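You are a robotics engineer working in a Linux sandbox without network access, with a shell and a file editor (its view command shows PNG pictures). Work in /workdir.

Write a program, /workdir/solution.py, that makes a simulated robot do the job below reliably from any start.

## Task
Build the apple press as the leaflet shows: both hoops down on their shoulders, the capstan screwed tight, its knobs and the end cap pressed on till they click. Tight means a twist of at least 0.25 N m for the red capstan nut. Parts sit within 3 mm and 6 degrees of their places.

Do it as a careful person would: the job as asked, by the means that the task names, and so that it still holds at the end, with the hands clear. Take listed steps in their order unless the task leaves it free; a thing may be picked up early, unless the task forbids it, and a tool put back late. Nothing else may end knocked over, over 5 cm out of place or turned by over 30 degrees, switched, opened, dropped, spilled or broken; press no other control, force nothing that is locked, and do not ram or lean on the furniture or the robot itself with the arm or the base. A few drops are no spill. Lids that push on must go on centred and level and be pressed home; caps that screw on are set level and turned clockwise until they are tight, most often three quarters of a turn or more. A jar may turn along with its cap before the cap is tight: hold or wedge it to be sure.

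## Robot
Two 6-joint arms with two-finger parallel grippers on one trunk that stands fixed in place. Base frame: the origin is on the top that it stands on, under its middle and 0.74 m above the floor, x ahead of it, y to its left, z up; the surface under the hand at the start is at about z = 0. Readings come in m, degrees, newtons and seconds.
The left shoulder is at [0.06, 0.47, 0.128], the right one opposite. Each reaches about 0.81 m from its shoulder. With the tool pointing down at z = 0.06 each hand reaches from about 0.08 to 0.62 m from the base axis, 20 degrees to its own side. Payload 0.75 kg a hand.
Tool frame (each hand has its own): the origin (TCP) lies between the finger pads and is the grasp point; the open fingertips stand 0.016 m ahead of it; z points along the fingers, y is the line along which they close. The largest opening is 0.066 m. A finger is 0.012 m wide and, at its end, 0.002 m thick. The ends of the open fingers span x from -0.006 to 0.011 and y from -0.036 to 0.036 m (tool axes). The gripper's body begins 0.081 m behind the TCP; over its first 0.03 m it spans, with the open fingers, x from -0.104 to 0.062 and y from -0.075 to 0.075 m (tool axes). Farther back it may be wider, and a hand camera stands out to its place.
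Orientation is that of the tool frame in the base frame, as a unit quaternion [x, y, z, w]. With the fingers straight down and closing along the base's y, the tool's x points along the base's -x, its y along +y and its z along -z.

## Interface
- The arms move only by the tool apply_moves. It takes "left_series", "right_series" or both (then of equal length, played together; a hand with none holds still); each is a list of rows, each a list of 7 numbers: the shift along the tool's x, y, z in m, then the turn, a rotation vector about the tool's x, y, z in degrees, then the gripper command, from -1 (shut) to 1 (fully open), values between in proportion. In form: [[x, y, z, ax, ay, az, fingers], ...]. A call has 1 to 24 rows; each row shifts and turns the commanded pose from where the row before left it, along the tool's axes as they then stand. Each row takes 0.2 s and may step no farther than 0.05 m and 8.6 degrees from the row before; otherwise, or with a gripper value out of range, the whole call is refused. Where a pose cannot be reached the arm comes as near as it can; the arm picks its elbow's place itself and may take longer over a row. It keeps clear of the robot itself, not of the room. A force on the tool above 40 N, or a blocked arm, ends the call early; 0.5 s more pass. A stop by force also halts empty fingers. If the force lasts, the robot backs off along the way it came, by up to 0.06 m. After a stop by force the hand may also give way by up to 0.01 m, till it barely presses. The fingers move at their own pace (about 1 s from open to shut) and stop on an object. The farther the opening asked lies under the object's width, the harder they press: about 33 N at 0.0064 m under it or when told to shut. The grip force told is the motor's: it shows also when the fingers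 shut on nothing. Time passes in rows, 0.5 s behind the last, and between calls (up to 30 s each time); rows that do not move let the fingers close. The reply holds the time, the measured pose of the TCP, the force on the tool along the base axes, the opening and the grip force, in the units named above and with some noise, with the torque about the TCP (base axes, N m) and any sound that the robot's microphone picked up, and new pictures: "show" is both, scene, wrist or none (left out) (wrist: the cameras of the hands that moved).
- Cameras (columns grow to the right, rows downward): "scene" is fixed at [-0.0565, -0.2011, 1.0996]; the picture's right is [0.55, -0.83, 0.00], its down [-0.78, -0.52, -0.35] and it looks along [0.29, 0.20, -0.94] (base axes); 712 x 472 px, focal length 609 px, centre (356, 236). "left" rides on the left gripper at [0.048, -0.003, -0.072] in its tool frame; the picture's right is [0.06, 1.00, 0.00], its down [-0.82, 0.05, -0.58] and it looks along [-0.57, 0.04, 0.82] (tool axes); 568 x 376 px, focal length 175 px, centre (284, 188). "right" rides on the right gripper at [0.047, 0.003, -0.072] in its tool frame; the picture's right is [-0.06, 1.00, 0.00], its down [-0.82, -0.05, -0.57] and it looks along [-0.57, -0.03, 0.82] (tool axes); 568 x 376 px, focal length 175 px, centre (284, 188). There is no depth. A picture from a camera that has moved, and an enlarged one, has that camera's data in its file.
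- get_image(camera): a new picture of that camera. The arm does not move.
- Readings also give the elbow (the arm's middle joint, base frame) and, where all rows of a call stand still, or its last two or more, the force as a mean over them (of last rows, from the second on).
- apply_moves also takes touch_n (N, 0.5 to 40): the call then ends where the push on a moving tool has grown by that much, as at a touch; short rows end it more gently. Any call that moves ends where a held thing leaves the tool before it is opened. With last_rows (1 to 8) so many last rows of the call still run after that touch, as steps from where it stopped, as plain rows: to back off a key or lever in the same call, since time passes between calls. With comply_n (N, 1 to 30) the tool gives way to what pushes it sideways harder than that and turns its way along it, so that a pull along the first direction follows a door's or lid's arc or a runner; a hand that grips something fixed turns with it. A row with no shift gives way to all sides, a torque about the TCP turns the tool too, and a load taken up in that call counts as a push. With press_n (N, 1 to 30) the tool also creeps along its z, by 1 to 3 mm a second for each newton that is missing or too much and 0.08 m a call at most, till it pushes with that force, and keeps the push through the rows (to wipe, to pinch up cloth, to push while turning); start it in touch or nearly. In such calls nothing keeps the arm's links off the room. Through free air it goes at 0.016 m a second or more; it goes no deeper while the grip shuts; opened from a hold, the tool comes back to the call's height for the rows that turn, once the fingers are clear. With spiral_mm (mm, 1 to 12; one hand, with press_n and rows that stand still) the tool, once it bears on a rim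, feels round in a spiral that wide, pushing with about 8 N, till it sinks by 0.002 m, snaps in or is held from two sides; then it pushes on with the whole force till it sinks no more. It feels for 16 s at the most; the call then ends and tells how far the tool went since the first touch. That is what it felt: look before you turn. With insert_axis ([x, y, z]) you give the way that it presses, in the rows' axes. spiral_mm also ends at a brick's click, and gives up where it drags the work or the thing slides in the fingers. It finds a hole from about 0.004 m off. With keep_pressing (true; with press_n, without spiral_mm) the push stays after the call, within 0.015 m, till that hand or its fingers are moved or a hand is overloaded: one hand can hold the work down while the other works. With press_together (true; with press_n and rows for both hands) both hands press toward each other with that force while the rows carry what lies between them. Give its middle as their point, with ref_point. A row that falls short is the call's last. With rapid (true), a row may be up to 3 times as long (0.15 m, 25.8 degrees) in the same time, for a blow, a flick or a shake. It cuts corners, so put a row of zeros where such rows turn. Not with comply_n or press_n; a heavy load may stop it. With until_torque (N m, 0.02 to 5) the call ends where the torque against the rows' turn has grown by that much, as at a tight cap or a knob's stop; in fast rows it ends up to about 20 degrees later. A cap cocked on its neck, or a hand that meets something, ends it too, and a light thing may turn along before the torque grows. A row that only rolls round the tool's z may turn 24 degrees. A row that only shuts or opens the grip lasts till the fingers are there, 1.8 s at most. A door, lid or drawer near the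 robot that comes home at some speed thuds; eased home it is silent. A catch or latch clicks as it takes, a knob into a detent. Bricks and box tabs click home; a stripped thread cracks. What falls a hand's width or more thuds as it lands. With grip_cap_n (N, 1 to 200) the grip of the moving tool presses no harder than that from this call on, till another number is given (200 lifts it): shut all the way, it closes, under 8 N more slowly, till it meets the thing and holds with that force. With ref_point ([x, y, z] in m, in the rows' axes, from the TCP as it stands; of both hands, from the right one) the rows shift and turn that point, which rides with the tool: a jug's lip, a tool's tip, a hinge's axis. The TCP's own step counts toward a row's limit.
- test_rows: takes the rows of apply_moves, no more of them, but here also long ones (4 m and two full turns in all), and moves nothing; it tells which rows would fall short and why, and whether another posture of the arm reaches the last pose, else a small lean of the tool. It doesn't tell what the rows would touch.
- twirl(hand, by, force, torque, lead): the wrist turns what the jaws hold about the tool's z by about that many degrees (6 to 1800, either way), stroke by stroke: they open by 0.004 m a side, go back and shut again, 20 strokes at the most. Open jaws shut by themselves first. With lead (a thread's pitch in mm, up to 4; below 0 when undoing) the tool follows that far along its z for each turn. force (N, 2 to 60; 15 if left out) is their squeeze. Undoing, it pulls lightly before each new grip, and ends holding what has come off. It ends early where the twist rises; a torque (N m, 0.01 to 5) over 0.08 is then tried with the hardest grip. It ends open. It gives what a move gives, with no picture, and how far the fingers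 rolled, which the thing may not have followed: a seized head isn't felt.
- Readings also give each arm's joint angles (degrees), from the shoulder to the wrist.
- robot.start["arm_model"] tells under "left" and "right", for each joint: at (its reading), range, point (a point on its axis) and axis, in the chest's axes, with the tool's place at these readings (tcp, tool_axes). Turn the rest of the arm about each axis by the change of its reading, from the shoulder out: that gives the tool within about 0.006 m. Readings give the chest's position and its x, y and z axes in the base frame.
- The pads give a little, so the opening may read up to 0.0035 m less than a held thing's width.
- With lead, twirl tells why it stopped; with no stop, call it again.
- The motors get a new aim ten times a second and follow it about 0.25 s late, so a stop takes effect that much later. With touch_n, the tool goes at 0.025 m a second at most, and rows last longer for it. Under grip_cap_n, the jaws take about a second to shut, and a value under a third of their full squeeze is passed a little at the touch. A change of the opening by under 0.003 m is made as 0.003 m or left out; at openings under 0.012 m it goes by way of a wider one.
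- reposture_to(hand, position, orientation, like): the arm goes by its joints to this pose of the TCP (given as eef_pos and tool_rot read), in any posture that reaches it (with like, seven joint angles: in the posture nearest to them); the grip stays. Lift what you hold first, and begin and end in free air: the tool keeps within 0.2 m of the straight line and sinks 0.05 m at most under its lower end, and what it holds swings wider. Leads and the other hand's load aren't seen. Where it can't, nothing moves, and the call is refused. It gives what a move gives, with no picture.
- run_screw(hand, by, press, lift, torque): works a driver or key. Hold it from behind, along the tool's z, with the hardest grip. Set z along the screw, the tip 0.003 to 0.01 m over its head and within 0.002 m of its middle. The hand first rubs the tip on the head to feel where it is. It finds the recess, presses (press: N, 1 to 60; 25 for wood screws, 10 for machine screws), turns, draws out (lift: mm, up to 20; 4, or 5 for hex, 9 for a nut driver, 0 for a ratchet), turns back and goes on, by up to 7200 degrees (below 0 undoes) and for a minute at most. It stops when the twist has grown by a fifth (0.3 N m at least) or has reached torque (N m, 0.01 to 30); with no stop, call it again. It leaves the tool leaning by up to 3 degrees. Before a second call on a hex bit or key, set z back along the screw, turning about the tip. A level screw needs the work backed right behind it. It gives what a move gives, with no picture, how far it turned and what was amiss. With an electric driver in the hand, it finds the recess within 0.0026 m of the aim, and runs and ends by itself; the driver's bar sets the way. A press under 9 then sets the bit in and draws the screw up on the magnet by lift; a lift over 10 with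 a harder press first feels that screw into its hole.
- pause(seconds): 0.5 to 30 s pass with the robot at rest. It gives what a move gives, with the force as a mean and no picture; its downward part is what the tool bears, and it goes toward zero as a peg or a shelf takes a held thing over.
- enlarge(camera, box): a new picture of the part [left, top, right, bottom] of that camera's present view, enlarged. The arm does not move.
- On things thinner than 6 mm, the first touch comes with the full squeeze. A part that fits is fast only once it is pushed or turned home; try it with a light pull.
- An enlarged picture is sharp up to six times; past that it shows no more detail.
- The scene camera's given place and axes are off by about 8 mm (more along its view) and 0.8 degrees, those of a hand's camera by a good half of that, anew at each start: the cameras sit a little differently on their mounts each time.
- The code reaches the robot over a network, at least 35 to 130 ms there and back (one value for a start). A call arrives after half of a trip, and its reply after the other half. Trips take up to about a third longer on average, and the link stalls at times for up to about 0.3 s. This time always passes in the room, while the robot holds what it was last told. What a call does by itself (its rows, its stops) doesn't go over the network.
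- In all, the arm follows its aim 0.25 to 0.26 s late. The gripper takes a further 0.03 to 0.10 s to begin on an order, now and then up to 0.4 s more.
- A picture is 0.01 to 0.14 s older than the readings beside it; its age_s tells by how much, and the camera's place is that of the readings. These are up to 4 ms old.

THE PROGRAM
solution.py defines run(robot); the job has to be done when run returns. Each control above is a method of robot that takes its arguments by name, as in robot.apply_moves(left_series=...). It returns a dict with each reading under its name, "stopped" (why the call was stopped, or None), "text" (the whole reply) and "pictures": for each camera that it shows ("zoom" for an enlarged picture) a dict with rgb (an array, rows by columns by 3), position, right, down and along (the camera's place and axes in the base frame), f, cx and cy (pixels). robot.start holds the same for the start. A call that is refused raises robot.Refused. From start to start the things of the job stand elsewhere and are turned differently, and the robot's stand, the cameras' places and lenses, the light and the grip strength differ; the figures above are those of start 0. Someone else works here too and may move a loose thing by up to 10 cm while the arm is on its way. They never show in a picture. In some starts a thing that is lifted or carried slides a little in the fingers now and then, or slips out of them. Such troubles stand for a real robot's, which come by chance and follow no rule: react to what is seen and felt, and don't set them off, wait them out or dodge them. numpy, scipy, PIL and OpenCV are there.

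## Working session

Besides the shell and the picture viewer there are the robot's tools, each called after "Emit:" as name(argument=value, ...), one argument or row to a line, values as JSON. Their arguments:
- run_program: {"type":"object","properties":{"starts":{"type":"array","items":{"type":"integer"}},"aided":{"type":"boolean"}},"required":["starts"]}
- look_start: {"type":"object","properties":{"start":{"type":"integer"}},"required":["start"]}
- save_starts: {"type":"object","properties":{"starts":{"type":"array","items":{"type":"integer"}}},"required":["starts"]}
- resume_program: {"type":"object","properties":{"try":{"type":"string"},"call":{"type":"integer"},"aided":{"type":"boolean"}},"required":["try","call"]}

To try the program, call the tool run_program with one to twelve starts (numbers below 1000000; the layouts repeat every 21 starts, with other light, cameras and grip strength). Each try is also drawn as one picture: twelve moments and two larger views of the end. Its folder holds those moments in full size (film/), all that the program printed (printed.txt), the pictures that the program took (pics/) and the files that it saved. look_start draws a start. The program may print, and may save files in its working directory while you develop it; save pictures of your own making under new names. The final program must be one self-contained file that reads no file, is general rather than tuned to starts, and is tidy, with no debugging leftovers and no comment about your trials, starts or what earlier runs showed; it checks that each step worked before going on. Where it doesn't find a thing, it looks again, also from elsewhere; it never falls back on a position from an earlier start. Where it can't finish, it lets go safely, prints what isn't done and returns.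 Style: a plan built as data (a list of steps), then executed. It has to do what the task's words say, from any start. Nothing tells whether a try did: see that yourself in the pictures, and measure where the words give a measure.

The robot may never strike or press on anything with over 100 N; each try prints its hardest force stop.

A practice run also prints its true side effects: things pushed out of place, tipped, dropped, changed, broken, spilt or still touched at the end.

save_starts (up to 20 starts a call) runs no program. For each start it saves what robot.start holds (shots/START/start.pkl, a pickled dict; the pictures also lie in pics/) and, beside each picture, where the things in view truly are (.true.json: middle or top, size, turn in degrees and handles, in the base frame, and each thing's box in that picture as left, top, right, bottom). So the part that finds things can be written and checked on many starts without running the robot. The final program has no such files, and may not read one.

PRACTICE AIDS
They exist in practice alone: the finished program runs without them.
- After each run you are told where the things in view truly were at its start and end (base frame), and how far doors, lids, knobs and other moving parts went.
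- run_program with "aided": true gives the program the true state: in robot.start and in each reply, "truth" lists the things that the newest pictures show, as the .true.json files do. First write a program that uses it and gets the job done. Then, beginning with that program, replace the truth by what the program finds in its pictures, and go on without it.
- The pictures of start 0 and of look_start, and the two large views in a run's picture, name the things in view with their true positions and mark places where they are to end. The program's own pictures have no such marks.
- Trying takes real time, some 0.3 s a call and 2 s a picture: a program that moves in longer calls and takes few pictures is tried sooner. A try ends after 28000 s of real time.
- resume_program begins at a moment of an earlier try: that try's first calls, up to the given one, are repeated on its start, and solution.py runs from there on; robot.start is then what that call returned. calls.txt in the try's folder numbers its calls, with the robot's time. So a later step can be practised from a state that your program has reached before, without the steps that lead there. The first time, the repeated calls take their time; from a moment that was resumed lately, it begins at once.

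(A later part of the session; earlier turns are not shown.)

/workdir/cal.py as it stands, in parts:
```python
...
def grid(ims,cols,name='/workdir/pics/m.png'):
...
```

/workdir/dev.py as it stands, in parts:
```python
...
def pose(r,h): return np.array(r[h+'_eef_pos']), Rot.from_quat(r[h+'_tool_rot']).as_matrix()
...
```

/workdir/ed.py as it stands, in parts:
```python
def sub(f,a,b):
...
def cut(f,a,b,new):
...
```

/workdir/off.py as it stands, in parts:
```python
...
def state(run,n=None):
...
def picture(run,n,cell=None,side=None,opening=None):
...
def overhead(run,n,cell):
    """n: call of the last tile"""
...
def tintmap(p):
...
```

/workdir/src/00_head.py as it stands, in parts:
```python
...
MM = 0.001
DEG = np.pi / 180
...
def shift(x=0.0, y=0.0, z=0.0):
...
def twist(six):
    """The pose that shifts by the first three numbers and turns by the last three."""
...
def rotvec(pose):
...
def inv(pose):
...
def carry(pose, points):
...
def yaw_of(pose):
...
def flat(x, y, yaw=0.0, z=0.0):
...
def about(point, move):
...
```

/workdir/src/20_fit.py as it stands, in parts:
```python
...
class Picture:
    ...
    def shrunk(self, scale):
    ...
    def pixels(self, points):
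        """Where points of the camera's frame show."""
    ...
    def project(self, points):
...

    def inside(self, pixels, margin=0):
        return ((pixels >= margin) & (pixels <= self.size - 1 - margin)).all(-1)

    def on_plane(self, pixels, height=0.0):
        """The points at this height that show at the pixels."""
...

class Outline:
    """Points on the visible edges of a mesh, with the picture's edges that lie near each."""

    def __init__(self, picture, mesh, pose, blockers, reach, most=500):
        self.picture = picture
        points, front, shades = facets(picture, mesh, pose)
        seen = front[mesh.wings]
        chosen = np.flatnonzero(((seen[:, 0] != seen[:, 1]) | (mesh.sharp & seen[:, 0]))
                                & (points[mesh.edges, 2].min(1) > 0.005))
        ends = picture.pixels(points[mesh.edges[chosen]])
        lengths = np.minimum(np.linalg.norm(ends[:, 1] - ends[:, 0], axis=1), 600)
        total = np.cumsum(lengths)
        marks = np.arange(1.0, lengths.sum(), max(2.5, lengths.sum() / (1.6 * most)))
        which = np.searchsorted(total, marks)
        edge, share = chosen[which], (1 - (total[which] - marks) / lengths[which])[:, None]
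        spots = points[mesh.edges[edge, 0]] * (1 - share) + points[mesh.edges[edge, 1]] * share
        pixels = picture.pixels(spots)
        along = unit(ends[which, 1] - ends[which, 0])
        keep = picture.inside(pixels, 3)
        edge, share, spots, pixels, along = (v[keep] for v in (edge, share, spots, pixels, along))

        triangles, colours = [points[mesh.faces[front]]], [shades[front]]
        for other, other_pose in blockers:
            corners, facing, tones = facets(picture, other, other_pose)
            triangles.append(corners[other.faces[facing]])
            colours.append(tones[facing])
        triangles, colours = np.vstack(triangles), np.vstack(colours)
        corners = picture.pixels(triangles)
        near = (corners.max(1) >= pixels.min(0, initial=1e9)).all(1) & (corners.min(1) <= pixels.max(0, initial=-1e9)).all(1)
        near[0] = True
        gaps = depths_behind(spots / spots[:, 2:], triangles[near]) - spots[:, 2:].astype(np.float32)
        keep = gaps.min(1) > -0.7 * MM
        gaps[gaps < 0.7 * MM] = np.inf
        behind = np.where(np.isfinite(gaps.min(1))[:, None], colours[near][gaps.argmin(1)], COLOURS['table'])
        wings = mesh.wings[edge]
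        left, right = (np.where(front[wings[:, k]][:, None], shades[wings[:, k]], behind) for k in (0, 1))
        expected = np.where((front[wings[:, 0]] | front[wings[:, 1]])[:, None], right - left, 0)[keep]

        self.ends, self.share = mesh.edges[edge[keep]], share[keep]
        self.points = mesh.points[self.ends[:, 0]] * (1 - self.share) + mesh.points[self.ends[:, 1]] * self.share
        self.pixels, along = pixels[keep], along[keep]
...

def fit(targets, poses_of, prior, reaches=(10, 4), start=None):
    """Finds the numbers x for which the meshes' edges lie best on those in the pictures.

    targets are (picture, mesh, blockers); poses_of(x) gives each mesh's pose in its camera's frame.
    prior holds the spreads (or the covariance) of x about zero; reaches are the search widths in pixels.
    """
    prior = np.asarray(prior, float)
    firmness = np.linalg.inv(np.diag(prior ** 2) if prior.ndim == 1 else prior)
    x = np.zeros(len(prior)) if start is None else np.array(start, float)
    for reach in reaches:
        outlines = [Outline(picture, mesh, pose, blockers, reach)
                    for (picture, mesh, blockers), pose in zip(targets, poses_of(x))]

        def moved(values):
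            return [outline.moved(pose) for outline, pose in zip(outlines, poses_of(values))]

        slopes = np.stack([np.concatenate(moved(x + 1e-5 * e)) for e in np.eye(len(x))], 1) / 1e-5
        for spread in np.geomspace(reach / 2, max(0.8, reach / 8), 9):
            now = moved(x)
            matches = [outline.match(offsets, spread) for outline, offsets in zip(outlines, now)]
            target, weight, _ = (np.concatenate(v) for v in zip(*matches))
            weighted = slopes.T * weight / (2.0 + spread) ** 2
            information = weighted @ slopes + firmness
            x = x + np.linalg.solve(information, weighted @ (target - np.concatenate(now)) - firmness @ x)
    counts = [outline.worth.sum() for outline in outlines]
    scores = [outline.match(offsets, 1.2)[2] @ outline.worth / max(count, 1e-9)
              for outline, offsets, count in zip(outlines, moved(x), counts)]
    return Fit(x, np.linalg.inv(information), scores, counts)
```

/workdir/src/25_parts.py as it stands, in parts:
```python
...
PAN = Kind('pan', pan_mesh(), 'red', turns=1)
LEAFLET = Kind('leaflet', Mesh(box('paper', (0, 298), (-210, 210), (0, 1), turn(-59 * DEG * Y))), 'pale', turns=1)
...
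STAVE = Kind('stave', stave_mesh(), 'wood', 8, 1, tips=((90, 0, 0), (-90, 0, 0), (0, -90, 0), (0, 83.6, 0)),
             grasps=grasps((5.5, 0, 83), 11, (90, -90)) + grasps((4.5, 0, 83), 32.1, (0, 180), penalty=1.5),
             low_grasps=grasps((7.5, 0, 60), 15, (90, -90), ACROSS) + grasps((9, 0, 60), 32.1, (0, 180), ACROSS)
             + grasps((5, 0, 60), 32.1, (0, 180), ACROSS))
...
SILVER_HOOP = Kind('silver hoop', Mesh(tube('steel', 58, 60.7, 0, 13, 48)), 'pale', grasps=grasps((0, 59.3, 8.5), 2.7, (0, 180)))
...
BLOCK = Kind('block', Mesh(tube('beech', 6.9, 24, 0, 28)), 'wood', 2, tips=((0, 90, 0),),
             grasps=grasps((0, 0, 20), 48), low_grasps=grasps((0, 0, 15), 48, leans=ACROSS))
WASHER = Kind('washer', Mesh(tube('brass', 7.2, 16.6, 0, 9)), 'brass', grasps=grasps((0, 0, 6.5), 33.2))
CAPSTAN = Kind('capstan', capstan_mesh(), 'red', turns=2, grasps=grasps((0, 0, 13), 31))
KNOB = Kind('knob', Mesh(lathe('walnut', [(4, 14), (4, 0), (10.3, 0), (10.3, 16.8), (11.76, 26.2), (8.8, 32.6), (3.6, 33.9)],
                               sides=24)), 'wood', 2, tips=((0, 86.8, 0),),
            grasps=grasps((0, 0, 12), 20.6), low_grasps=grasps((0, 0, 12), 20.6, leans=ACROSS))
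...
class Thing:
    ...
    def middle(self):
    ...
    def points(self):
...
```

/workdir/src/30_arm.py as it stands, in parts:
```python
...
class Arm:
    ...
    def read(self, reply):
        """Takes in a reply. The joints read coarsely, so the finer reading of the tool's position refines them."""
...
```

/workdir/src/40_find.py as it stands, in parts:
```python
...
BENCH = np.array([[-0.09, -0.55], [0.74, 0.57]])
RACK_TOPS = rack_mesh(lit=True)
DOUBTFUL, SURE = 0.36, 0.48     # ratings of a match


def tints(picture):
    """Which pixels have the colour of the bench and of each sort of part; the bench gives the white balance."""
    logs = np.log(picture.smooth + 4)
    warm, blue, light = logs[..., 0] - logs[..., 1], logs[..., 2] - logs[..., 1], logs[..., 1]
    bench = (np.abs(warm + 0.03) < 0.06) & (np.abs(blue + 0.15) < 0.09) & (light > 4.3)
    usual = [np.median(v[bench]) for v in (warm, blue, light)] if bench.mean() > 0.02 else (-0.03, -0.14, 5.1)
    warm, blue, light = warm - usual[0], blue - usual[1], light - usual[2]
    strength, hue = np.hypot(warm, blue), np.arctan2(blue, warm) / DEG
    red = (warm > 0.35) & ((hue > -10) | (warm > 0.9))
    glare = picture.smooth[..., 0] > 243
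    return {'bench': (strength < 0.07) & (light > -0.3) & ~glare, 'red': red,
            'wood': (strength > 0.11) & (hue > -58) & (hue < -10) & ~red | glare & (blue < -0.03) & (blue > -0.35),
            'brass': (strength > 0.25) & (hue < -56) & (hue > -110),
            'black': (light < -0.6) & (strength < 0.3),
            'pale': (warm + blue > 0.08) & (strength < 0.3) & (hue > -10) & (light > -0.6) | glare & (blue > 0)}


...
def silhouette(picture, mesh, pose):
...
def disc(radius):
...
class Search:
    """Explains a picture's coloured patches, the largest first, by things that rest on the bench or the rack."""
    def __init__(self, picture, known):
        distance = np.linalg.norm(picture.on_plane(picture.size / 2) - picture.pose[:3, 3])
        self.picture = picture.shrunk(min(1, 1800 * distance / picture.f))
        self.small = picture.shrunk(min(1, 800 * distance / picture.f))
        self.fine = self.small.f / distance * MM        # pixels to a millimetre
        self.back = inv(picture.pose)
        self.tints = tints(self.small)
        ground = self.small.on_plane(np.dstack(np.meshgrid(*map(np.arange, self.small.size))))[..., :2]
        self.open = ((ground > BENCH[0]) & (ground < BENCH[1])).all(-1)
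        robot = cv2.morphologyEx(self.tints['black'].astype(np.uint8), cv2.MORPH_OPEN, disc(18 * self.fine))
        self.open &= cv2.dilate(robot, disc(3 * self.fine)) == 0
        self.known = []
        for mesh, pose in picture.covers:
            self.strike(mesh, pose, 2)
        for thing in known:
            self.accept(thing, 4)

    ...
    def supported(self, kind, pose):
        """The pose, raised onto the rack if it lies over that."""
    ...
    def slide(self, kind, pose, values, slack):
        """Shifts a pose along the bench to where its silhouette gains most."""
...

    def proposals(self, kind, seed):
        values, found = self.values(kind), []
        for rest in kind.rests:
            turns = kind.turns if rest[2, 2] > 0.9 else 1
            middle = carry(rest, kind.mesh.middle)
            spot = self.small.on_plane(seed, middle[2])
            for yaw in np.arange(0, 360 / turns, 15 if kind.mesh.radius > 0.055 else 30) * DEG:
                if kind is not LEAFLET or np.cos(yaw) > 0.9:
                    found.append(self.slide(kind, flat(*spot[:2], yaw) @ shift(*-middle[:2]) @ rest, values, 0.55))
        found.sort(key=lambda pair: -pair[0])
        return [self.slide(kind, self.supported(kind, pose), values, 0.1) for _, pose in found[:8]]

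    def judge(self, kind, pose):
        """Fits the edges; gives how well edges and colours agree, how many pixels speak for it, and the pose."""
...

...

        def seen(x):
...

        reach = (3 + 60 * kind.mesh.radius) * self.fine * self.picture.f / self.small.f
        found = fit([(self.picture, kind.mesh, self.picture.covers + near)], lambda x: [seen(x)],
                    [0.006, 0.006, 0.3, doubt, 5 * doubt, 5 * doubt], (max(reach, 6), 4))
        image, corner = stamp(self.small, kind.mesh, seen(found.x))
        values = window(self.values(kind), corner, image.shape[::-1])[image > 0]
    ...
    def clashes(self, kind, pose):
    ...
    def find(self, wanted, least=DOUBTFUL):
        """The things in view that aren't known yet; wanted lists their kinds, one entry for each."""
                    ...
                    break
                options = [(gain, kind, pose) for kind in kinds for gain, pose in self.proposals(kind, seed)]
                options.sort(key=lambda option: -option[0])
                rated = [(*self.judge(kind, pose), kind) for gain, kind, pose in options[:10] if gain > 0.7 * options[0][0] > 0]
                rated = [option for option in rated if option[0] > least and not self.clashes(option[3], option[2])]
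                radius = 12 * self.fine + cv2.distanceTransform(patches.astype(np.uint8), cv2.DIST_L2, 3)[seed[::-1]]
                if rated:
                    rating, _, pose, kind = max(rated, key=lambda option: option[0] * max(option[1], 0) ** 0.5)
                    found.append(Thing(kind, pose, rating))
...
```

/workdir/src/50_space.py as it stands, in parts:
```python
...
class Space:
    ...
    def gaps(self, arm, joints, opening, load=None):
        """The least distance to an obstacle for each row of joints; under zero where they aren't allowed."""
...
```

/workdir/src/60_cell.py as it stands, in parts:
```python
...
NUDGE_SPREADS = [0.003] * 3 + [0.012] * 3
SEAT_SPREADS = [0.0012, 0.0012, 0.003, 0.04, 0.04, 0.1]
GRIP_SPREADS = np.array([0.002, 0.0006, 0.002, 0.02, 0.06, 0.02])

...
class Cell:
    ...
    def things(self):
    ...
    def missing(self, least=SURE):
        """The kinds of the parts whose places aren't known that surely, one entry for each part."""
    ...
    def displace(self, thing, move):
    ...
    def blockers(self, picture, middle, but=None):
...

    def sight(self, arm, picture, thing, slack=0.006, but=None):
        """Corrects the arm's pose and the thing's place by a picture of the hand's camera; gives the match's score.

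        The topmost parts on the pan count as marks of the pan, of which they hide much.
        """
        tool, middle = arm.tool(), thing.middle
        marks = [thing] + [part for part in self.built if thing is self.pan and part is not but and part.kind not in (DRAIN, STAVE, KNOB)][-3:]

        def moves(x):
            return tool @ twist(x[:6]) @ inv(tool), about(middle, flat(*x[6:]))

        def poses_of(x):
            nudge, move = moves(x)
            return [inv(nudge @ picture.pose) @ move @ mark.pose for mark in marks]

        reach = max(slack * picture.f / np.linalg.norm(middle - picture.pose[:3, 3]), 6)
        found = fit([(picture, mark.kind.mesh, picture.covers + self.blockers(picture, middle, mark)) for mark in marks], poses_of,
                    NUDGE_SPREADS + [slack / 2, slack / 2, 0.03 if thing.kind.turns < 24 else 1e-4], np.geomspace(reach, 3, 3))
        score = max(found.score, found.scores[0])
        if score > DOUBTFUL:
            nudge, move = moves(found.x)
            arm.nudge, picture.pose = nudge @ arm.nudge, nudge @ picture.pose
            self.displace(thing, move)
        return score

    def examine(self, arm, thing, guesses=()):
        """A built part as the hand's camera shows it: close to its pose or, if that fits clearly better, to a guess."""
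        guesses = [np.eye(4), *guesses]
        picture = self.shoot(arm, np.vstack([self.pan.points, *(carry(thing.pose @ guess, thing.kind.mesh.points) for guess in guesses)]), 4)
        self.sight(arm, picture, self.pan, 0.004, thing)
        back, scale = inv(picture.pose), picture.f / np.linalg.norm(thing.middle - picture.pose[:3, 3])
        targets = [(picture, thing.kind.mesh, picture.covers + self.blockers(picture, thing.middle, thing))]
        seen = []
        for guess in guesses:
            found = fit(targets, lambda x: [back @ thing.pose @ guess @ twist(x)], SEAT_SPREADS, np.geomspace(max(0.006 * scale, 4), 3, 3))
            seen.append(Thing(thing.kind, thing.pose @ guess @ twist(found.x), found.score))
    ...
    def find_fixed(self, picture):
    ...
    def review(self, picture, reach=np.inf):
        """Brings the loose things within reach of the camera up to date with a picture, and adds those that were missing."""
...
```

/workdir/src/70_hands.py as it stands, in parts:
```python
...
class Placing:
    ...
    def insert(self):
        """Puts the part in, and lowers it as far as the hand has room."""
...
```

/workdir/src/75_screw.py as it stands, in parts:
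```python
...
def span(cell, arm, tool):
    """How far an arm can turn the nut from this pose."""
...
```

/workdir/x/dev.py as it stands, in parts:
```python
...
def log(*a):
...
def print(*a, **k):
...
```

```bash
cd /workdir && cat ed.py && python3 - <<'E'
from ed import *
sub('src/40_find.py','''    bench = (np.abs(warm + 0.03) < 0.06) & (np.abs(blue + 0.15) < 0.09) & (light > 4.3)
    usual = [np.median(v[bench]) for v in (warm, blue, light)] if bench.mean() > 0.02 else (-0.03, -0.14, 5.1)
''','''    bench = over_bench(picture) & (np.hypot(warm + 0.06, blue + 0.14) < 0.17) & (warm + blue < -0.06) & (light > 4.1)
    usual = [np.median(v[bench]) for v in (warm, blue, light)] if bench.mean() > 0.02 else (-0.05, -0.14, 5.1)
''')
sub('src/40_find.py','''def tints(picture):''','''def over_bench(picture):
    ground = picture.on_plane(np.dstack(np.meshgrid(*map(np.arange, picture.size))))[..., :2]
    return ((ground > BENCH[0]) & (ground < BENCH[1])).all(-1)


def tints(picture):''')
sub('src/40_find.py','''        ground = self.small.on_plane(np.dstack(np.meshgrid(*map(np.arange, self.small.size))))[..., :2]
        self.open = ((ground > BENCH[0]) & (ground < BENCH[1])).all(-1)
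        robot = cv2.morphologyEx(self.tints['black'].astype(np.uint8), cv2.MORPH_OPEN, disc(18 * self.fine))
        self.open &= cv2.dilate(robot, disc(3 * self.fine)) == 0
''','''        robot = cv2.morphologyEx(self.tints['black'].astype(np.uint8), cv2.MORPH_OPEN, disc(18 * self.fine))
        self.open = over_bench(self.small) & (cv2.dilate(robot, disc(3 * self.fine)) == 0)
''')
sub('src/40_find.py','''        reach = (3 + 60 * kind.mesh.radius) * self.fine * self.picture.f / self.small.f
        found = fit([(self.picture, kind.mesh, self.picture.covers + near)], lambda x: [seen(x)],
                    [0.006, 0.006, 0.3, doubt, 5 * doubt, 5 * doubt], (max(reach, 6), 4))
''','''        reach = self.picture.span(0.003 + 0.06 * kind.mesh.radius, carry(pose, kind.mesh.points))
        found = fit([(self.picture, kind.mesh, self.picture.covers + near)], lambda x: [seen(x)],
                    [0.006, 0.006, 0.3, doubt, 5 * doubt, 5 * doubt], narrowing(max(reach, 6), 4))
''')
sub('src/20_fit.py','''    def inside(self''','''    def span(self, length, points):
        """How many pixels a length takes up at the nearer ones of these points."""
        return length * self.f / max(np.percentile(carry(inv(self.pose), points)[:, 2], 25), 0.05)

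    def inside(self''')
sub('src/20_fit.py','''def fit(targets''','''def narrowing(widest, last=3):
    """Search widths, each at least a third of the one before."""
    return np.geomspace(max(widest, last), last, max(2, int(np.ceil(np.log(widest / last) / np.log(3))) + 1))


def fit(targets''')
sub('src/20_fit.py','''max(2.5, lengths.sum() / (1.6 * most)))''','''2.5)''')
sub('src/20_fit.py','''        keep = picture.inside(pixels, 3)
''','''        keep = thinned(picture.inside(pixels, 3), 3 * most)
''')
sub('src/20_fit.py','''        keep = gaps.min(1) > -0.7 * MM
''','''        keep = thinned(gaps.min(1) > -0.7 * MM, most)
''')
sub('src/20_fit.py','''class Outline:''','''def thinned(chosen, most):
    """The places of at most so many of the chosen ones, evenly spread."""
    places = np.flatnonzero(chosen)
    return places[np.linspace(0, len(places) - 1, min(len(places), most)).astype(int)]


class Outline:''')
E
cat > t_rev.py <<'E'
from off import *
import sys
# overhead + first inventory for the given starts of a run
run0=sys.argv[1]
for s in map(int,sys.argv[2:]):
    run=f'{run0}_start{s}'; c=state(run,min(int(f[-8:-4]) for f in glob.glob(f'runs/{run}/state_*.pkl'))); old=c.fixed[1:]
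    n=[int(l.split()[0]) for l in open(f'runs/{run}/log.txt',errors='ignore') if 'review' in l][0]
    p=overhead(run,n,c); c.loose=[]; c.fixed=c.fixed[:1]; t0=time.time()
    c.find_fixed(p); c.review(p)
    print(s,'%.0fs'%(time.time()-t0),'pan',c.pan.pose[:2,3],[(t.kind.name,round(float(t.rating),2),(t.pose[:2,3]-c.pan.pose[:2,3]).round(3).tolist(),round(yaw_of(t.pose)/DEG)) for t in c.fixed[1:]],'old',[(t.pose[:2,3]-c.pan.pose[:2,3]).round(3).tolist() for t in old if t.kind is LEAFLET],
      'missing',[k.name for k in c.missing()],'low',[(t.kind.name,round(float(t.rating),2)) for t in c.loose if t.rating<.58],flush=True)
E
(python3 t_rev.py 032 0 1 2 3 4 5 & python3 t_rev.py 032 6 7 8 9 10 11; wait)
```

```text
def sub(f,a,b):
    f='/workdir/src/'+f if '/' not in f else f
    s=open(f).read(); assert s.count(a)==1,(f,a,s.count(a)); open(f,'w').write(s.replace(a,b))

def cut(f,a,b,new):
    f='/workdir/src/'+f if '/' not in f else f
    s=open(f).read(); assert s.count(a)==1,(f,a,s.count(a)); i=s.index(a); j=s.index(b,i+1) if b else len(s); open(f,'w').write(s[:i]+new+s[j:])
0 3s pan [ 0.35 -0.02] [('leaflet', 0.46, [0.224, -0.024], 0), ('rack', 0.82, [-0.092, 0.217], 0)] old [[0.224, -0.024]] missing ['stave', 'stave', 'knob', 'knob'] low [('silver hoop', 0.56)]
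6 4s pan [ 0.25 -0.04] [('leaflet', 0.57, [0.214, -0.013], 3), ('rack', 0.79, [-0.101, 0.234], 0)] old [[0.214, -0.013]] missing ['silver hoop'] low [('silver hoop', 0.43)]
1 3s pan [ 0.35 -0.04] [('leaflet', 0.39, [0.218, -0.016], -1), ('rack', 0.74, [-0.095, 0.251], -1)] old [[0.218, -0.016]] missing [] low [('stave', 0.57)]
7 5s pan [ 0.37 -0.04] [('leaflet', 0.32, [0.203, -0.044], -1), ('rack', 0.84, [-0.112, 0.237], 0)] old [[0.203, -0.044]] missing [] low [('stave', 0.57)]
2 3s pan [0.35 0.06] [('leaflet', 0.48, [0.216, -0.047], -1), ('rack', 0.83, [-0.098, 0.236], 0)] old [[0.216, -0.047]] missing [] low []
3 2s pan [0.36 0.02] [('leaflet', 0.5, [0.208, 0.064], -3), ('rack', 0.83, [-0.109, 0.224], 0)] old [[0.208, 0.064]] missing [] low []
8 3s pan [ 0.36 -0.03] [('leaflet', 0.36, [0.209, 0.013], 1), ('rack', 0.76, [-0.111, 0.231], 0)] old [[0.056, -0.025]] missing [] low [('silver hoop', 0.5)]
4 3s pan [0.35 0.01] [('leaflet', 0.53, [0.214, 0.044], 2), ('rack', 0.84, [-0.1, 0.235], 0)] old [[0.214, 0.044]] missing [] low []
9 4s pan [0.35 0.07] [('leaflet', 0.33, [0.224, 0.01], -1), ('rack', 0.84, [-0.099, 0.22], -1)] old [[0.224, 0.01]] missing [] low []
10 3s pan [0.42 0.06] [('leaflet', 0.67, [0.135, -0.054], 1), ('rack', 0.81, [-0.182, 0.26], -4)] old [[0.135, -0.054]] missing [] low []
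5 4s pan [0.35 0.06] [('leaflet', 0.33, [0.2, 0.002], 1), ('rack', 0.77, [-0.11, 0.231], 1)] old [[0.201, 0.002]] missing ['stave', 'stave'] low [('stave', 0.47)]
11 4s pan [0.35 0.01] [('leaflet', 0.42, [0.22, 0.011], 0), ('rack', 0.73, [-0.102, 0.234], 0)] old [[0.22, 0.011]] missing [] low []
```

```bash
cd /workdir && for s in 0 5 6; do grep -a "review" runs/032_start$s/log.txt | head -1 | sed 's/.*missing/missing/'; grep -a "begun" runs/032_start$s/log.txt; done; python3 - <<'E'
from off import *
ims=[]
for s in (0,5):
    run=f'032_start{s}'; c=state(run,140)
    n=[int(l.split()[0]) for l in open(f'runs/{run}/log.txt',errors='ignore') if 'review' in l][0]
    p=overhead(run,n,c); ims.append(cv2.resize(p.rgb,None,fx=.3,fy=.3,interpolation=cv2.INTER_AREA))
grid(ims,2,'/tmp/m.png')
E
```

```text
missing ['stave', 'stave', 'knob', 'knob']
86 117s ===== begun
missing ['stave', 'stave']
85 115s ===== begun
missing ['silver hoop']
90 124s ===== begun
```

View /tmp/m.png

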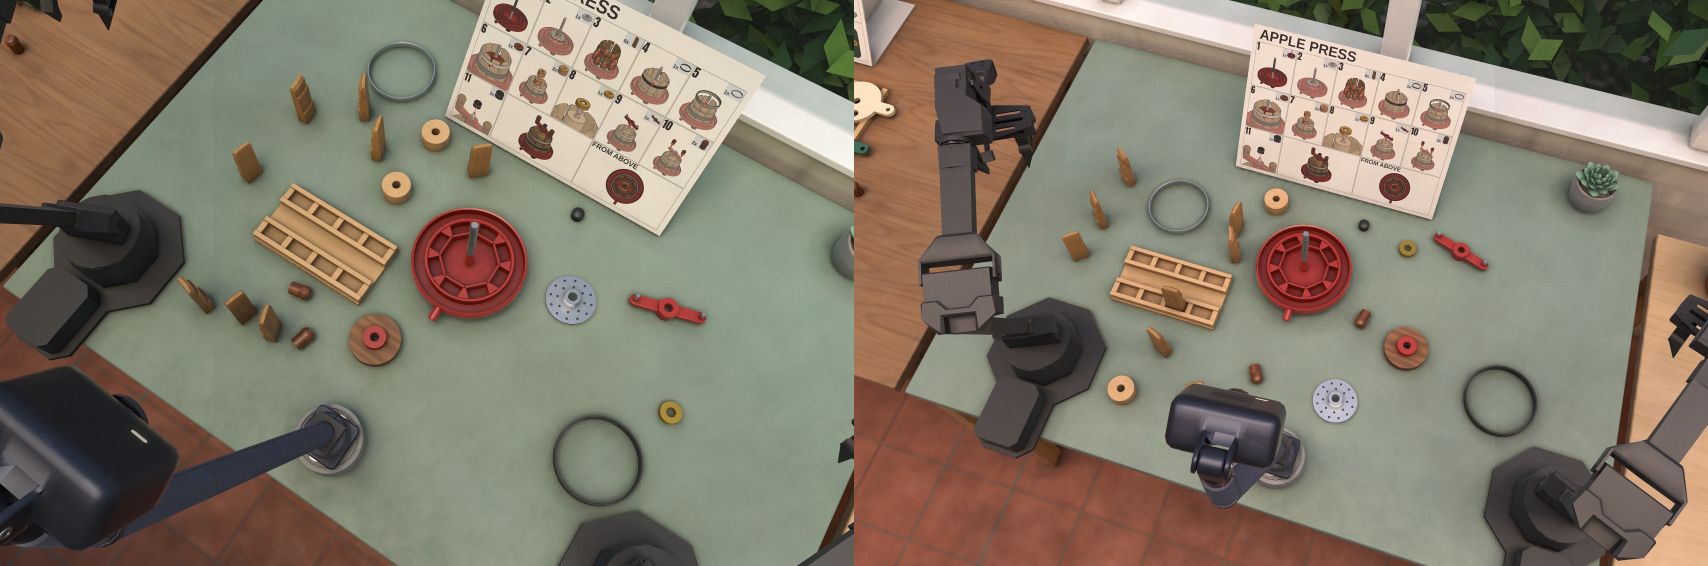

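```bash
cd /workdir && python3 - <<'E'
from off import *
run='032_start0'; c=state(run,140)
n=[int(l.split()[0]) for l in open(f'runs/{run}/log.txt',errors='ignore') if 'review' in l][0]
p=overhead(run,n,c); t=tintmap(p)
a=(slice(200,1300),slice(500,1800))
grid([cv2.resize(x[a],None,fx=.6,fy=.6,interpolation=cv2.INTER_AREA) for x in (p.rgb,t)],2,'/tmp/m.png')
# colour statistics per kind, all starts
for s in range(12):
    run=f'032_start{s}'; c=state(run,min(int(f[-8:-4]) for f in glob.glob(f'runs/{run}/state_*.pkl')))
    n=[int(l.split()[0]) for l in open(f'runs/{run}/log.txt',errors='ignore') if 'review' in l][0]
    p=overhead(run,n,c).shrunk(.5); logs=np.log(p.smooth+4); warm,blue,light=logs[...,0]-logs[...,1],logs[...,2]-logs[...,1],logs[...,1]
    b=tints(p)['bench']; w0,b0=np.median(warm[b]),np.median(blue[b]); out=[]
    for k in (STAVE,KNOB,PAN,CAPSTAN,WASHER):
        m=np.zeros(b.shape,bool)
        for t in c.things():
            if t.kind is k: m|=cv2.erode(silhouette(p,k.mesh,inv(p.pose)@t.pose).astype(np.uint8),disc(2))>0
        if m.any():
            w,bl=warm[m]-w0,blue[m]-b0; out.append(f'{k.name} w{np.percentile(w,[10,90]).round(2)} h{np.percentile(np.arctan2(bl,w)/DEG,[10,50,90]).round()}')
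    print(s,'%.2f %.2f'%(w0,b0),*out)
E
```

```text
0 -0.08 -0.14 stave w[0.32 0.42] h[-46. -42. -35.] knob w[0.38 0.59] h[-33. -22. -12.] pan w[0.78 1.48] h[-5.  4.  7.] capstan w[0.78 1.1 ] h[-3.  4.  6.] washer w[0.26 0.28] h[-69. -68. -67.]
1 -0.03 -0.16 stave w[0.34 0.43] h[-45. -41. -36.] knob w[0.39 0.59] h[-32. -22. -11.] pan w[0.88 1.45] h[-5.  4.  7.] capstan w[0.79 1.12] h[-3.  4.  5.] washer w[0.25 0.34] h[-69. -68. -65.]
2 -0.01 -0.12 stave w[0.31 0.4 ] h[-44. -40. -35.] knob w[0.36 0.55] h[-31. -22. -13.] pan w[0.69 1.38] h[-4.  4.  7.] capstan w[0.76 1.08] h[-4.  4.  5.] washer w[0.23 0.26] h[-71. -70. -69.]
3 -0.04 -0.16 stave w[0.33 0.42] h[-45. -42. -36.] knob w[0.37 0.56] h[-34. -25. -13.] pan w[0.58 1.32] h[-5.  4.  6.] capstan w[0.69 1.06] h[-3.  3.  4.] washer w[0.04 0.11] h[-86. -84. -77.]
4 -0.03 -0.13 stave w[0.33 0.41] h[-45. -40. -35.] knob w[0.35 0.57] h[-32. -25. -13.] pan w[0.59 1.3 ] h[-3.  4.  7.] capstan w[0.71 1.1 ] h[-2.  3.  4.] washer w[0.28 0.33] h[-68. -67. -63.]
5 -0.04 -0.11 stave w[0.11 0.43] h[-45. -41.  16.] knob w[0.42 0.57] h[-29. -21. -12.] pan w[0.93 1.51] h[-5.  3.  7.] capstan w[0.82 1.12] h[-3.  4.  7.] washer w[0.24 0.28] h[-70. -67. -66.]
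6 -0.11 -0.07 stave w[0.35 0.44] h[-44. -41. -36.] knob w[0.37 0.57] h[-30. -21. -10.] pan w[0.85 1.42] h[-3.  4.  7.] capstan w[0.72 1.13] h[-2.  5.  7.] washer w[0.29 0.3 ] h[-66. -66. -65.]
7 -0.03 -0.12 stave w[0.32 0.41] h[-45. -40. -35.] knob w[0.35 0.56] h[-27. -22. -11.] pan w[0.81 1.4 ] h[-4.  3.  5.] capstan w[0.81 1.08] h[-3.  3.  5.] washer w[0.26 0.27] h[-69. -68. -67.]
8 -0.12 -0.06 stave w[0.31 0.45] h[-43. -40. -36.] knob w[0.23 0.58] h[-30. -21. -12.] pan w[0.94 1.47] h[-4.  4.  6.] capstan w[0.66 0.95] h[3. 5. 6.] washer w[0.28 0.3 ] h[-65. -65. -64.]
9 -0.00 -0.14 stave w[0.34 0.42] h[-46. -42. -37.] knob w[0.37 0.58] h[-32. -25. -11.] pan w[0.77 1.53] h[-5.  3.  6.] capstan w[0.73 0.97] h[-3.  3.  4.] washer w[0.27 0.29] h[-69. -68. -67.]
10 -0.05 -0.16 stave w[0.35 0.44] h[-45. -43. -38.] knob w[0.38 0.58] h[-33. -23. -11.] pan w[0.83 1.52] h[-8.  2.  5.] capstan w[0.67 1.  ] h[-2.  4.  4.] washer w[0.25 0.28] h[-68. -67. -67.]
11 -0.07 -0.05 stave w[0.33 0.42] h[-44. -39. -32.] knob w[0.37 0.58] h[-27. -18. -10.] pan w[0.67 1.22] h[0. 6. 9.] capstan w[0.8  1.08] h[-1.  5.  6.] washer w[0.26 0.28] h[-68. -67. -65.]
```

View /tmp/m.png

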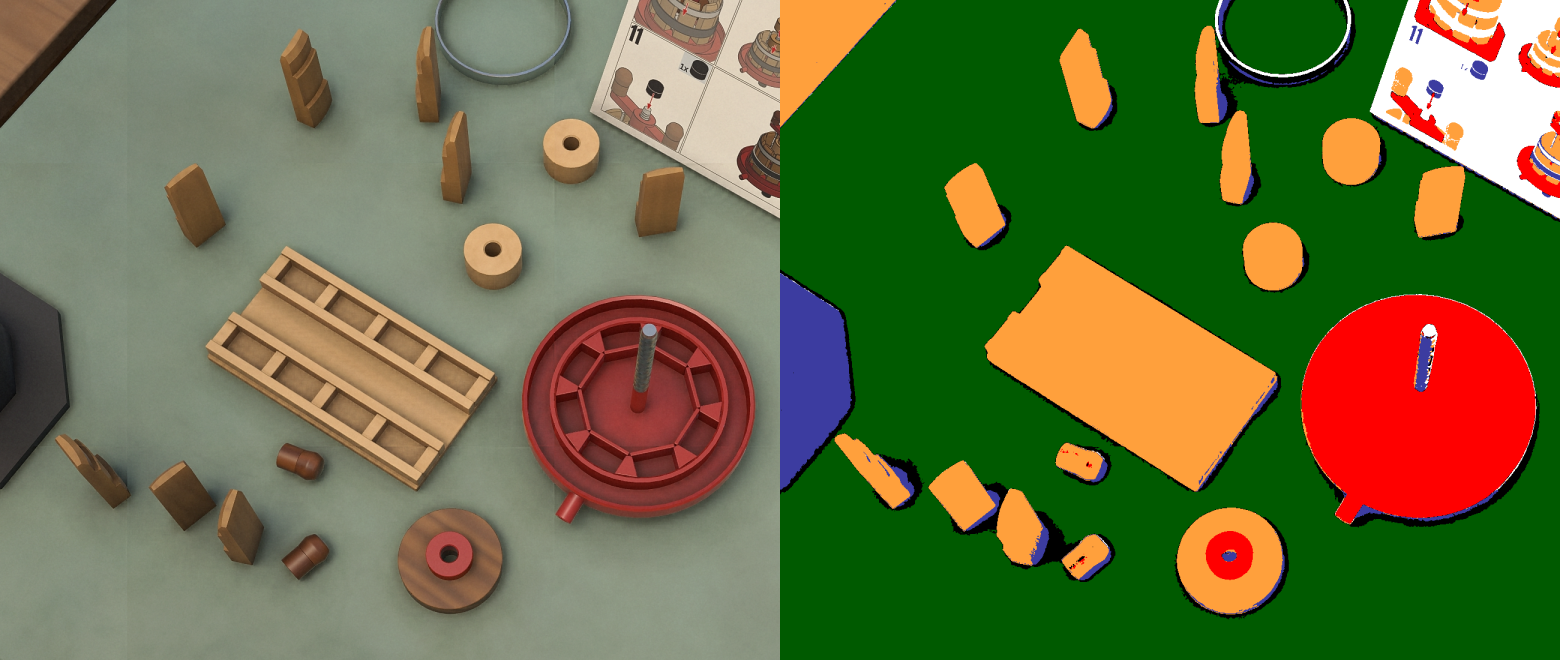

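```bash
cd /workdir && python3 - <<'E'
from off import *
run='032_start0'; c=state(run,100)
n=[int(l.split()[0]) for l in open(f'runs/{run}/log.txt',errors='ignore') if 'review' in l][0]
p=overhead(run,n,c); c.loose=[]
S=Search(p,c.things()); o=S.open.copy(); seeds=[]
_p=S.proposals
def pr(k,s):
    if s not in seeds: seeds.append(s)
    return _p(k,s)
S.proposals=pr
f=S.find(c.missing())
im=S.small.smooth.astype(np.uint8); im[~o]//=3
for s in seeds: cv2.circle(im,s,3,(255,255,0),-1)
print(len(seeds)); grid([im],1,'/tmp/m.png')
E
```

```text
28
```

View /tmp/m.png

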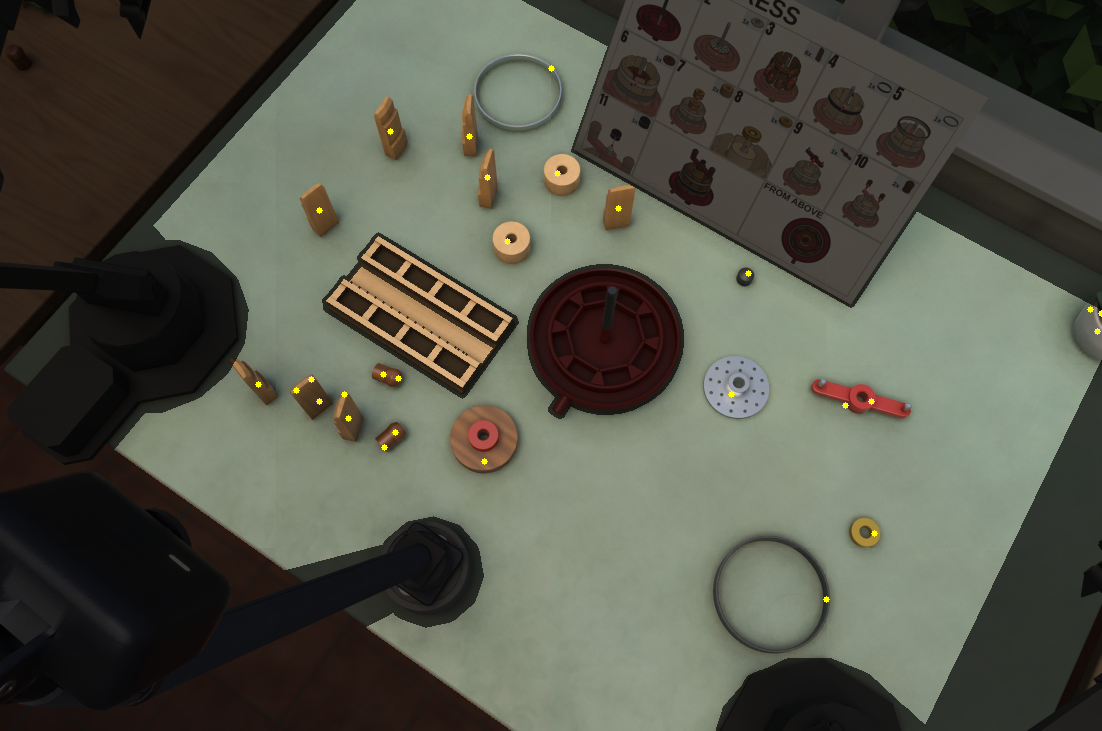

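```bash
cd /workdir && python3 - <<'E'
from off import *
run='032_start0'; c=state(run,100)
n=[int(l.split()[0]) for l in open(f'runs/{run}/log.txt',errors='ignore') if 'review' in l][0]
p=overhead(run,n,c); truth=list(c.loose); c.loose=[]
S=Search(p,c.things())
for t in truth:
    if t.kind is KNOB or t.kind is STAVE and t.middle[0]<.2:
        seed=tuple(S.small.project(t.middle).round().astype(int))
        o=sorted([(g,k,P) for k in (STAVE,KNOB) for g,P in S.proposals(k,seed)],key=lambda o:-o[0])
        print(t.kind.name,t.middle,S.judge(t.kind,t.pose)[:2],[(k.name[0],int(g),round(float(S.judge(k,P)[0]),2),S.clashes(k,P)) for g,k,P in o[:5]])
print([ (t.kind.name,t.middle) for t in c.fixed])
E
```

```text
stave [0.07 0.3  0.05] (np.float64(0.6365527321183474), np.float32(839.25)) [('s', 834, 0.11, False), ('s', 805, 0.1, False), ('s', 769, 0.05, False), ('s', 741, 0.41, False), ('s', 735, 0.2, False)]
knob [0.11 0.13 0.01] (np.float64(0.7132381167779238), np.float32(479.25)) [('s', 1518, 0.09, False), ('s', 1500, 0.13, False), ('s', 1496, 0.11, False), ('s', 1351, 0.12, False), ('s', 974, 0.07, False)]
stave [0.09 0.18 0.05] (np.float64(0.8189697570818782), np.float32(1039.75)) [('s', 1674, 0.17, False), ('s', 1656, 0.13, False), ('s', 1652, 0.15, False), ('s', 1634, 0.12, False), ('s', 1137, 0.14, False)]
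stave [0.09 0.23 0.05] (np.float64(0.8703702671572685), np.float32(1086.5)) [('s', 1674, 0.17, False), ('s', 1656, 0.13, False), ('s', 1652, 0.15, False), ('s', 1634, 0.12, False), ('s', 1137, 0.14, False)]
knob [0.17 0.18 0.01] (np.float64(0.7827522978282856), np.float32(503.0)) [('s', 1596, 0.12, False), ('s', 1596, 0.15, False), ('s', 1545, 0.1, False), ('s', 1401, 0.13, False), ('s', 1020, 0.07, False)]
[('stand', array([-0.03,  0.  ,  0.36])), ('leaflet', array([ 0.65, -0.04,  0.13])), ('rack', array([0.26, 0.2 , 0.01]))]
```

```bash
cd /workdir && python3 - <<'E'
from ed import *
cut('src/40_find.py','    def proposals(self','    def judge(self','''    def proposals(self, kind, seed):
        """The poses near a pixel that fit the colours best, a few for each way that the kind can rest."""
        values, found = self.values(kind), []
        for rest in kind.rests:
            upright, middle = rest[2, 2] > 0.9, carry(rest, kind.mesh.middle)
            spot = self.small.on_plane(seed, middle[2])
            yaws = np.arange(0, 360 / kind.turns if upright else 360, 15 if kind.mesh.radius > 0.055 else 30) * DEG
            tried = [self.slide(kind, flat(*spot[:2], yaw) @ shift(*-middle[:2]) @ rest, values, 0.55)
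                     for yaw in yaws if kind is not LEAFLET or np.cos(yaw) > 0.9]
            found += sorted(tried, key=lambda pair: -pair[0])[:6 if upright else 3]
        return [self.slide(kind, self.supported(kind, pose), values, 0.1) for _, pose in found]

''')
sub('src/40_find.py','''                options = [(gain, kind, pose) for kind in kinds for gain, pose in self.proposals(kind, seed)]
                options.sort(key=lambda option: -option[0])
                rated = [(*self.judge(kind, pose), kind) for gain, kind, pose in options[:10] if gain > 0.7 * options[0][0] > 0]
                rated = [option for option in rated if option[0] > least and not self.clashes(option[3], option[2])]
''','''                options = [(gain, kind, pose) for kind in kinds for gain, pose in self.proposals(kind, seed)]
                rated = []
                for gain, kind, pose in sorted(options, key=lambda option: -option[0]):
                    if gain > 0.7 * max((option[1] for option in rated if option[0] > SURE), default=0):
                        rating, gain, pose = self.judge(kind, pose)
                        rated += [(rating, gain, pose, kind)] * int(rating > least and not self.clashes(kind, pose))
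''')
E
(python3 t_rev.py 032 0 1 2 3 4 5 & python3 t_rev.py 032 6 7 8 9 10 11; wait) | sed 's/pan.*missing/missing/'
```

```text
0 3s missing [] low [('silver hoop', 0.56)]
6 4s missing ['silver hoop'] low [('silver hoop', 0.43)]
1 3s missing [] low [('stave', 0.57)]
2 2s missing [] low []
7 4s missing [] low [('stave', 0.57)]
3 2s missing [] low []
8 3s missing [] low [('silver hoop', 0.5)]
4 3s missing [] low []
9 4s missing [] low []
10 3s missing [] low []
5 5s missing ['stave', 'stave'] low [('stave', 0.47)]
11 4s missing [] low []
```

```bash
cd /workdir && python3 - <<'E'
from ed import *
cut('src/60_cell.py','    def sight(self','    def examine(self','''    def sight(self, arm, picture, thing, slack=0.006, but=None):
        """Corrects the arm's pose and the thing's place by a picture of the hand's camera; gives the match's score.

        The upper parts of the press count as marks of the pan, of which they hide much.
        """
        tool, middle = arm.tool(), thing.middle
        marks = [thing] + [part for part in self.built if thing is self.pan and part is not but and part.kind in MARKS]
        targets = [(picture, mark.kind.mesh, picture.covers + self.blockers(picture, middle, mark)) for mark in marks]

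        def moves(x):
            return tool @ twist(x[:6]) @ inv(tool), about(middle, flat(*x[6:]))

        def poses_of(x):
            nudge, move = moves(x)
            return [inv(nudge @ picture.pose) @ move @ mark.pose for mark in marks]

        score, best = 0.0, None
        for wide in (slack, 0.012, 0.025):
            if score < CLEAR:
                prior = NUDGE_SPREADS + [wide / 2, wide / 2, 5 * wide if thing.kind.turns < 24 else 1e-4]
                found = fit(targets, poses_of, prior, narrowing(max(picture.span(wide, marks[-1].points), 6)))
                if max(found.score, found.scores[0]) > max(score + 0.04, DOUBTFUL):
                    score, best = max(found.score, found.scores[0]), found
        if best:
            nudge, move = moves(best.x)
            arm.nudge, picture.pose = nudge @ arm.nudge, nudge @ picture.pose
            self.displace(thing, move)
        return score

''')
sub('src/60_cell.py','''GRIP_SPREADS =''','''MARKS = (SILVER_HOOP, BLOCK, WASHER, CAPSTAN)
GRIP_SPREADS =''')
sub('src/40_find.py','''DOUBTFUL, SURE = 0.36, 0.48     # ratings of a match''','''DOUBTFUL, SURE, CLEAR = 0.36, 0.48, 0.58     # ratings of a match''')
sub('src/60_cell.py','''        back, scale = inv(picture.pose), picture.f / np.linalg.norm(thing.middle - picture.pose[:3, 3])
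        targets''','''        back, reaches = inv(picture.pose), narrowing(picture.span(0.006, thing.points))
        targets''')
sub('src/60_cell.py','''SEAT_SPREADS, np.geomspace(max(0.006 * scale, 4), 3, 3))''','''SEAT_SPREADS, reaches)''')
sub('src/20_fit.py','''max(2, int(np.ceil(np.log(widest / last) / np.log(3))) + 1))''','''max(3, int(np.ceil(np.log(widest / last) / np.log(3))) + 1))''')
E
cat > /tmp/t3.py <<'E'
from off import *
ims=[]
for run,n0,n,side,o in (('032_start3',520,520,'left',.045),('032_start3',701,701,'left',.045),('032_start3',725,725,'left',.045),('032_start2',620,614,'left',.046),('032_start2',620,617,'left',.046),('032_start10',683,681,'left',.006),('032_start10',683,683,'left',.006),('032_start10',683,673,'left',.006)):
    c=state(run,n0); p=picture(run,n,c,side,o); arm=c.arms[side=='right']; t0=arm.tool(); p0=c.pan.pose; T=time.time()
    s=c.sight(arm,p,c.pan,.004,c.built[-1])
    print(run,n,'%.2f'%s,(arm.tool()-t0)[:3,3]/MM,rotvec(arm.nudge)/DEG,(c.pan.pose-p0)[:2,3]/MM,'%.1fs'%(time.time()-T))
    im=p.rgb.copy()
    for t in [c.pan]+c.built[-6:]:
        o_=Outline(p,t.kind.mesh,inv(p.pose)@t.pose,p.covers+c.blockers(p,t.middle,t),3)
        for q in o_.pixels.round().astype(int): im[q[1],q[0]]=(0,255,0)
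    ims.append(im)
grid(ims[:6],3,'/tmp/m.png')
E
python3 - <<'E'
import sys; sys.path.insert(0,'/workdir'); exec(open('/tmp/t3.py').read())
E
```

```text
032_start3 520 0.65 [-0.83  0.46 -1.62] [ 0.75 -0.51  0.  ] [ 3.32 -1.89] 0.5s
032_start3 701 0.62 [-2.78  0.58 -0.7 ] [-0.19 -0.68 -0.11] [ 1.24 -0.21] 0.2s
032_start3 725 0.59 [-1.01  0.59 -2.64] [ 1.33 -0.34  0.01] [ 4.04 -2.47] 0.5s
032_start2 614 0.00 [0. 0. 0.] [0. 0. 0.] [0. 0.] 0.8s
032_start2 617 0.65 [-0.07  0.89 -1.2 ] [0.26 1.22 0.02] [ 0.29 -3.69] 0.4s
032_start10 681 0.67 [-0.54 -0.35 -3.06] [ 0.68 -0.34 -0.53] [0.29 0.41] 0.3s
032_start10 683 0.63 [ 0.07  0.49 -2.66] [ 0.47 -0.33 -0.54] [0.02 0.05] 0.3s
032_start10 673 0.66 [-0.03  0.92 -2.16] [ 0.25 -0.42 -0.53] [ 0.06 -0.14] 0.3s
```

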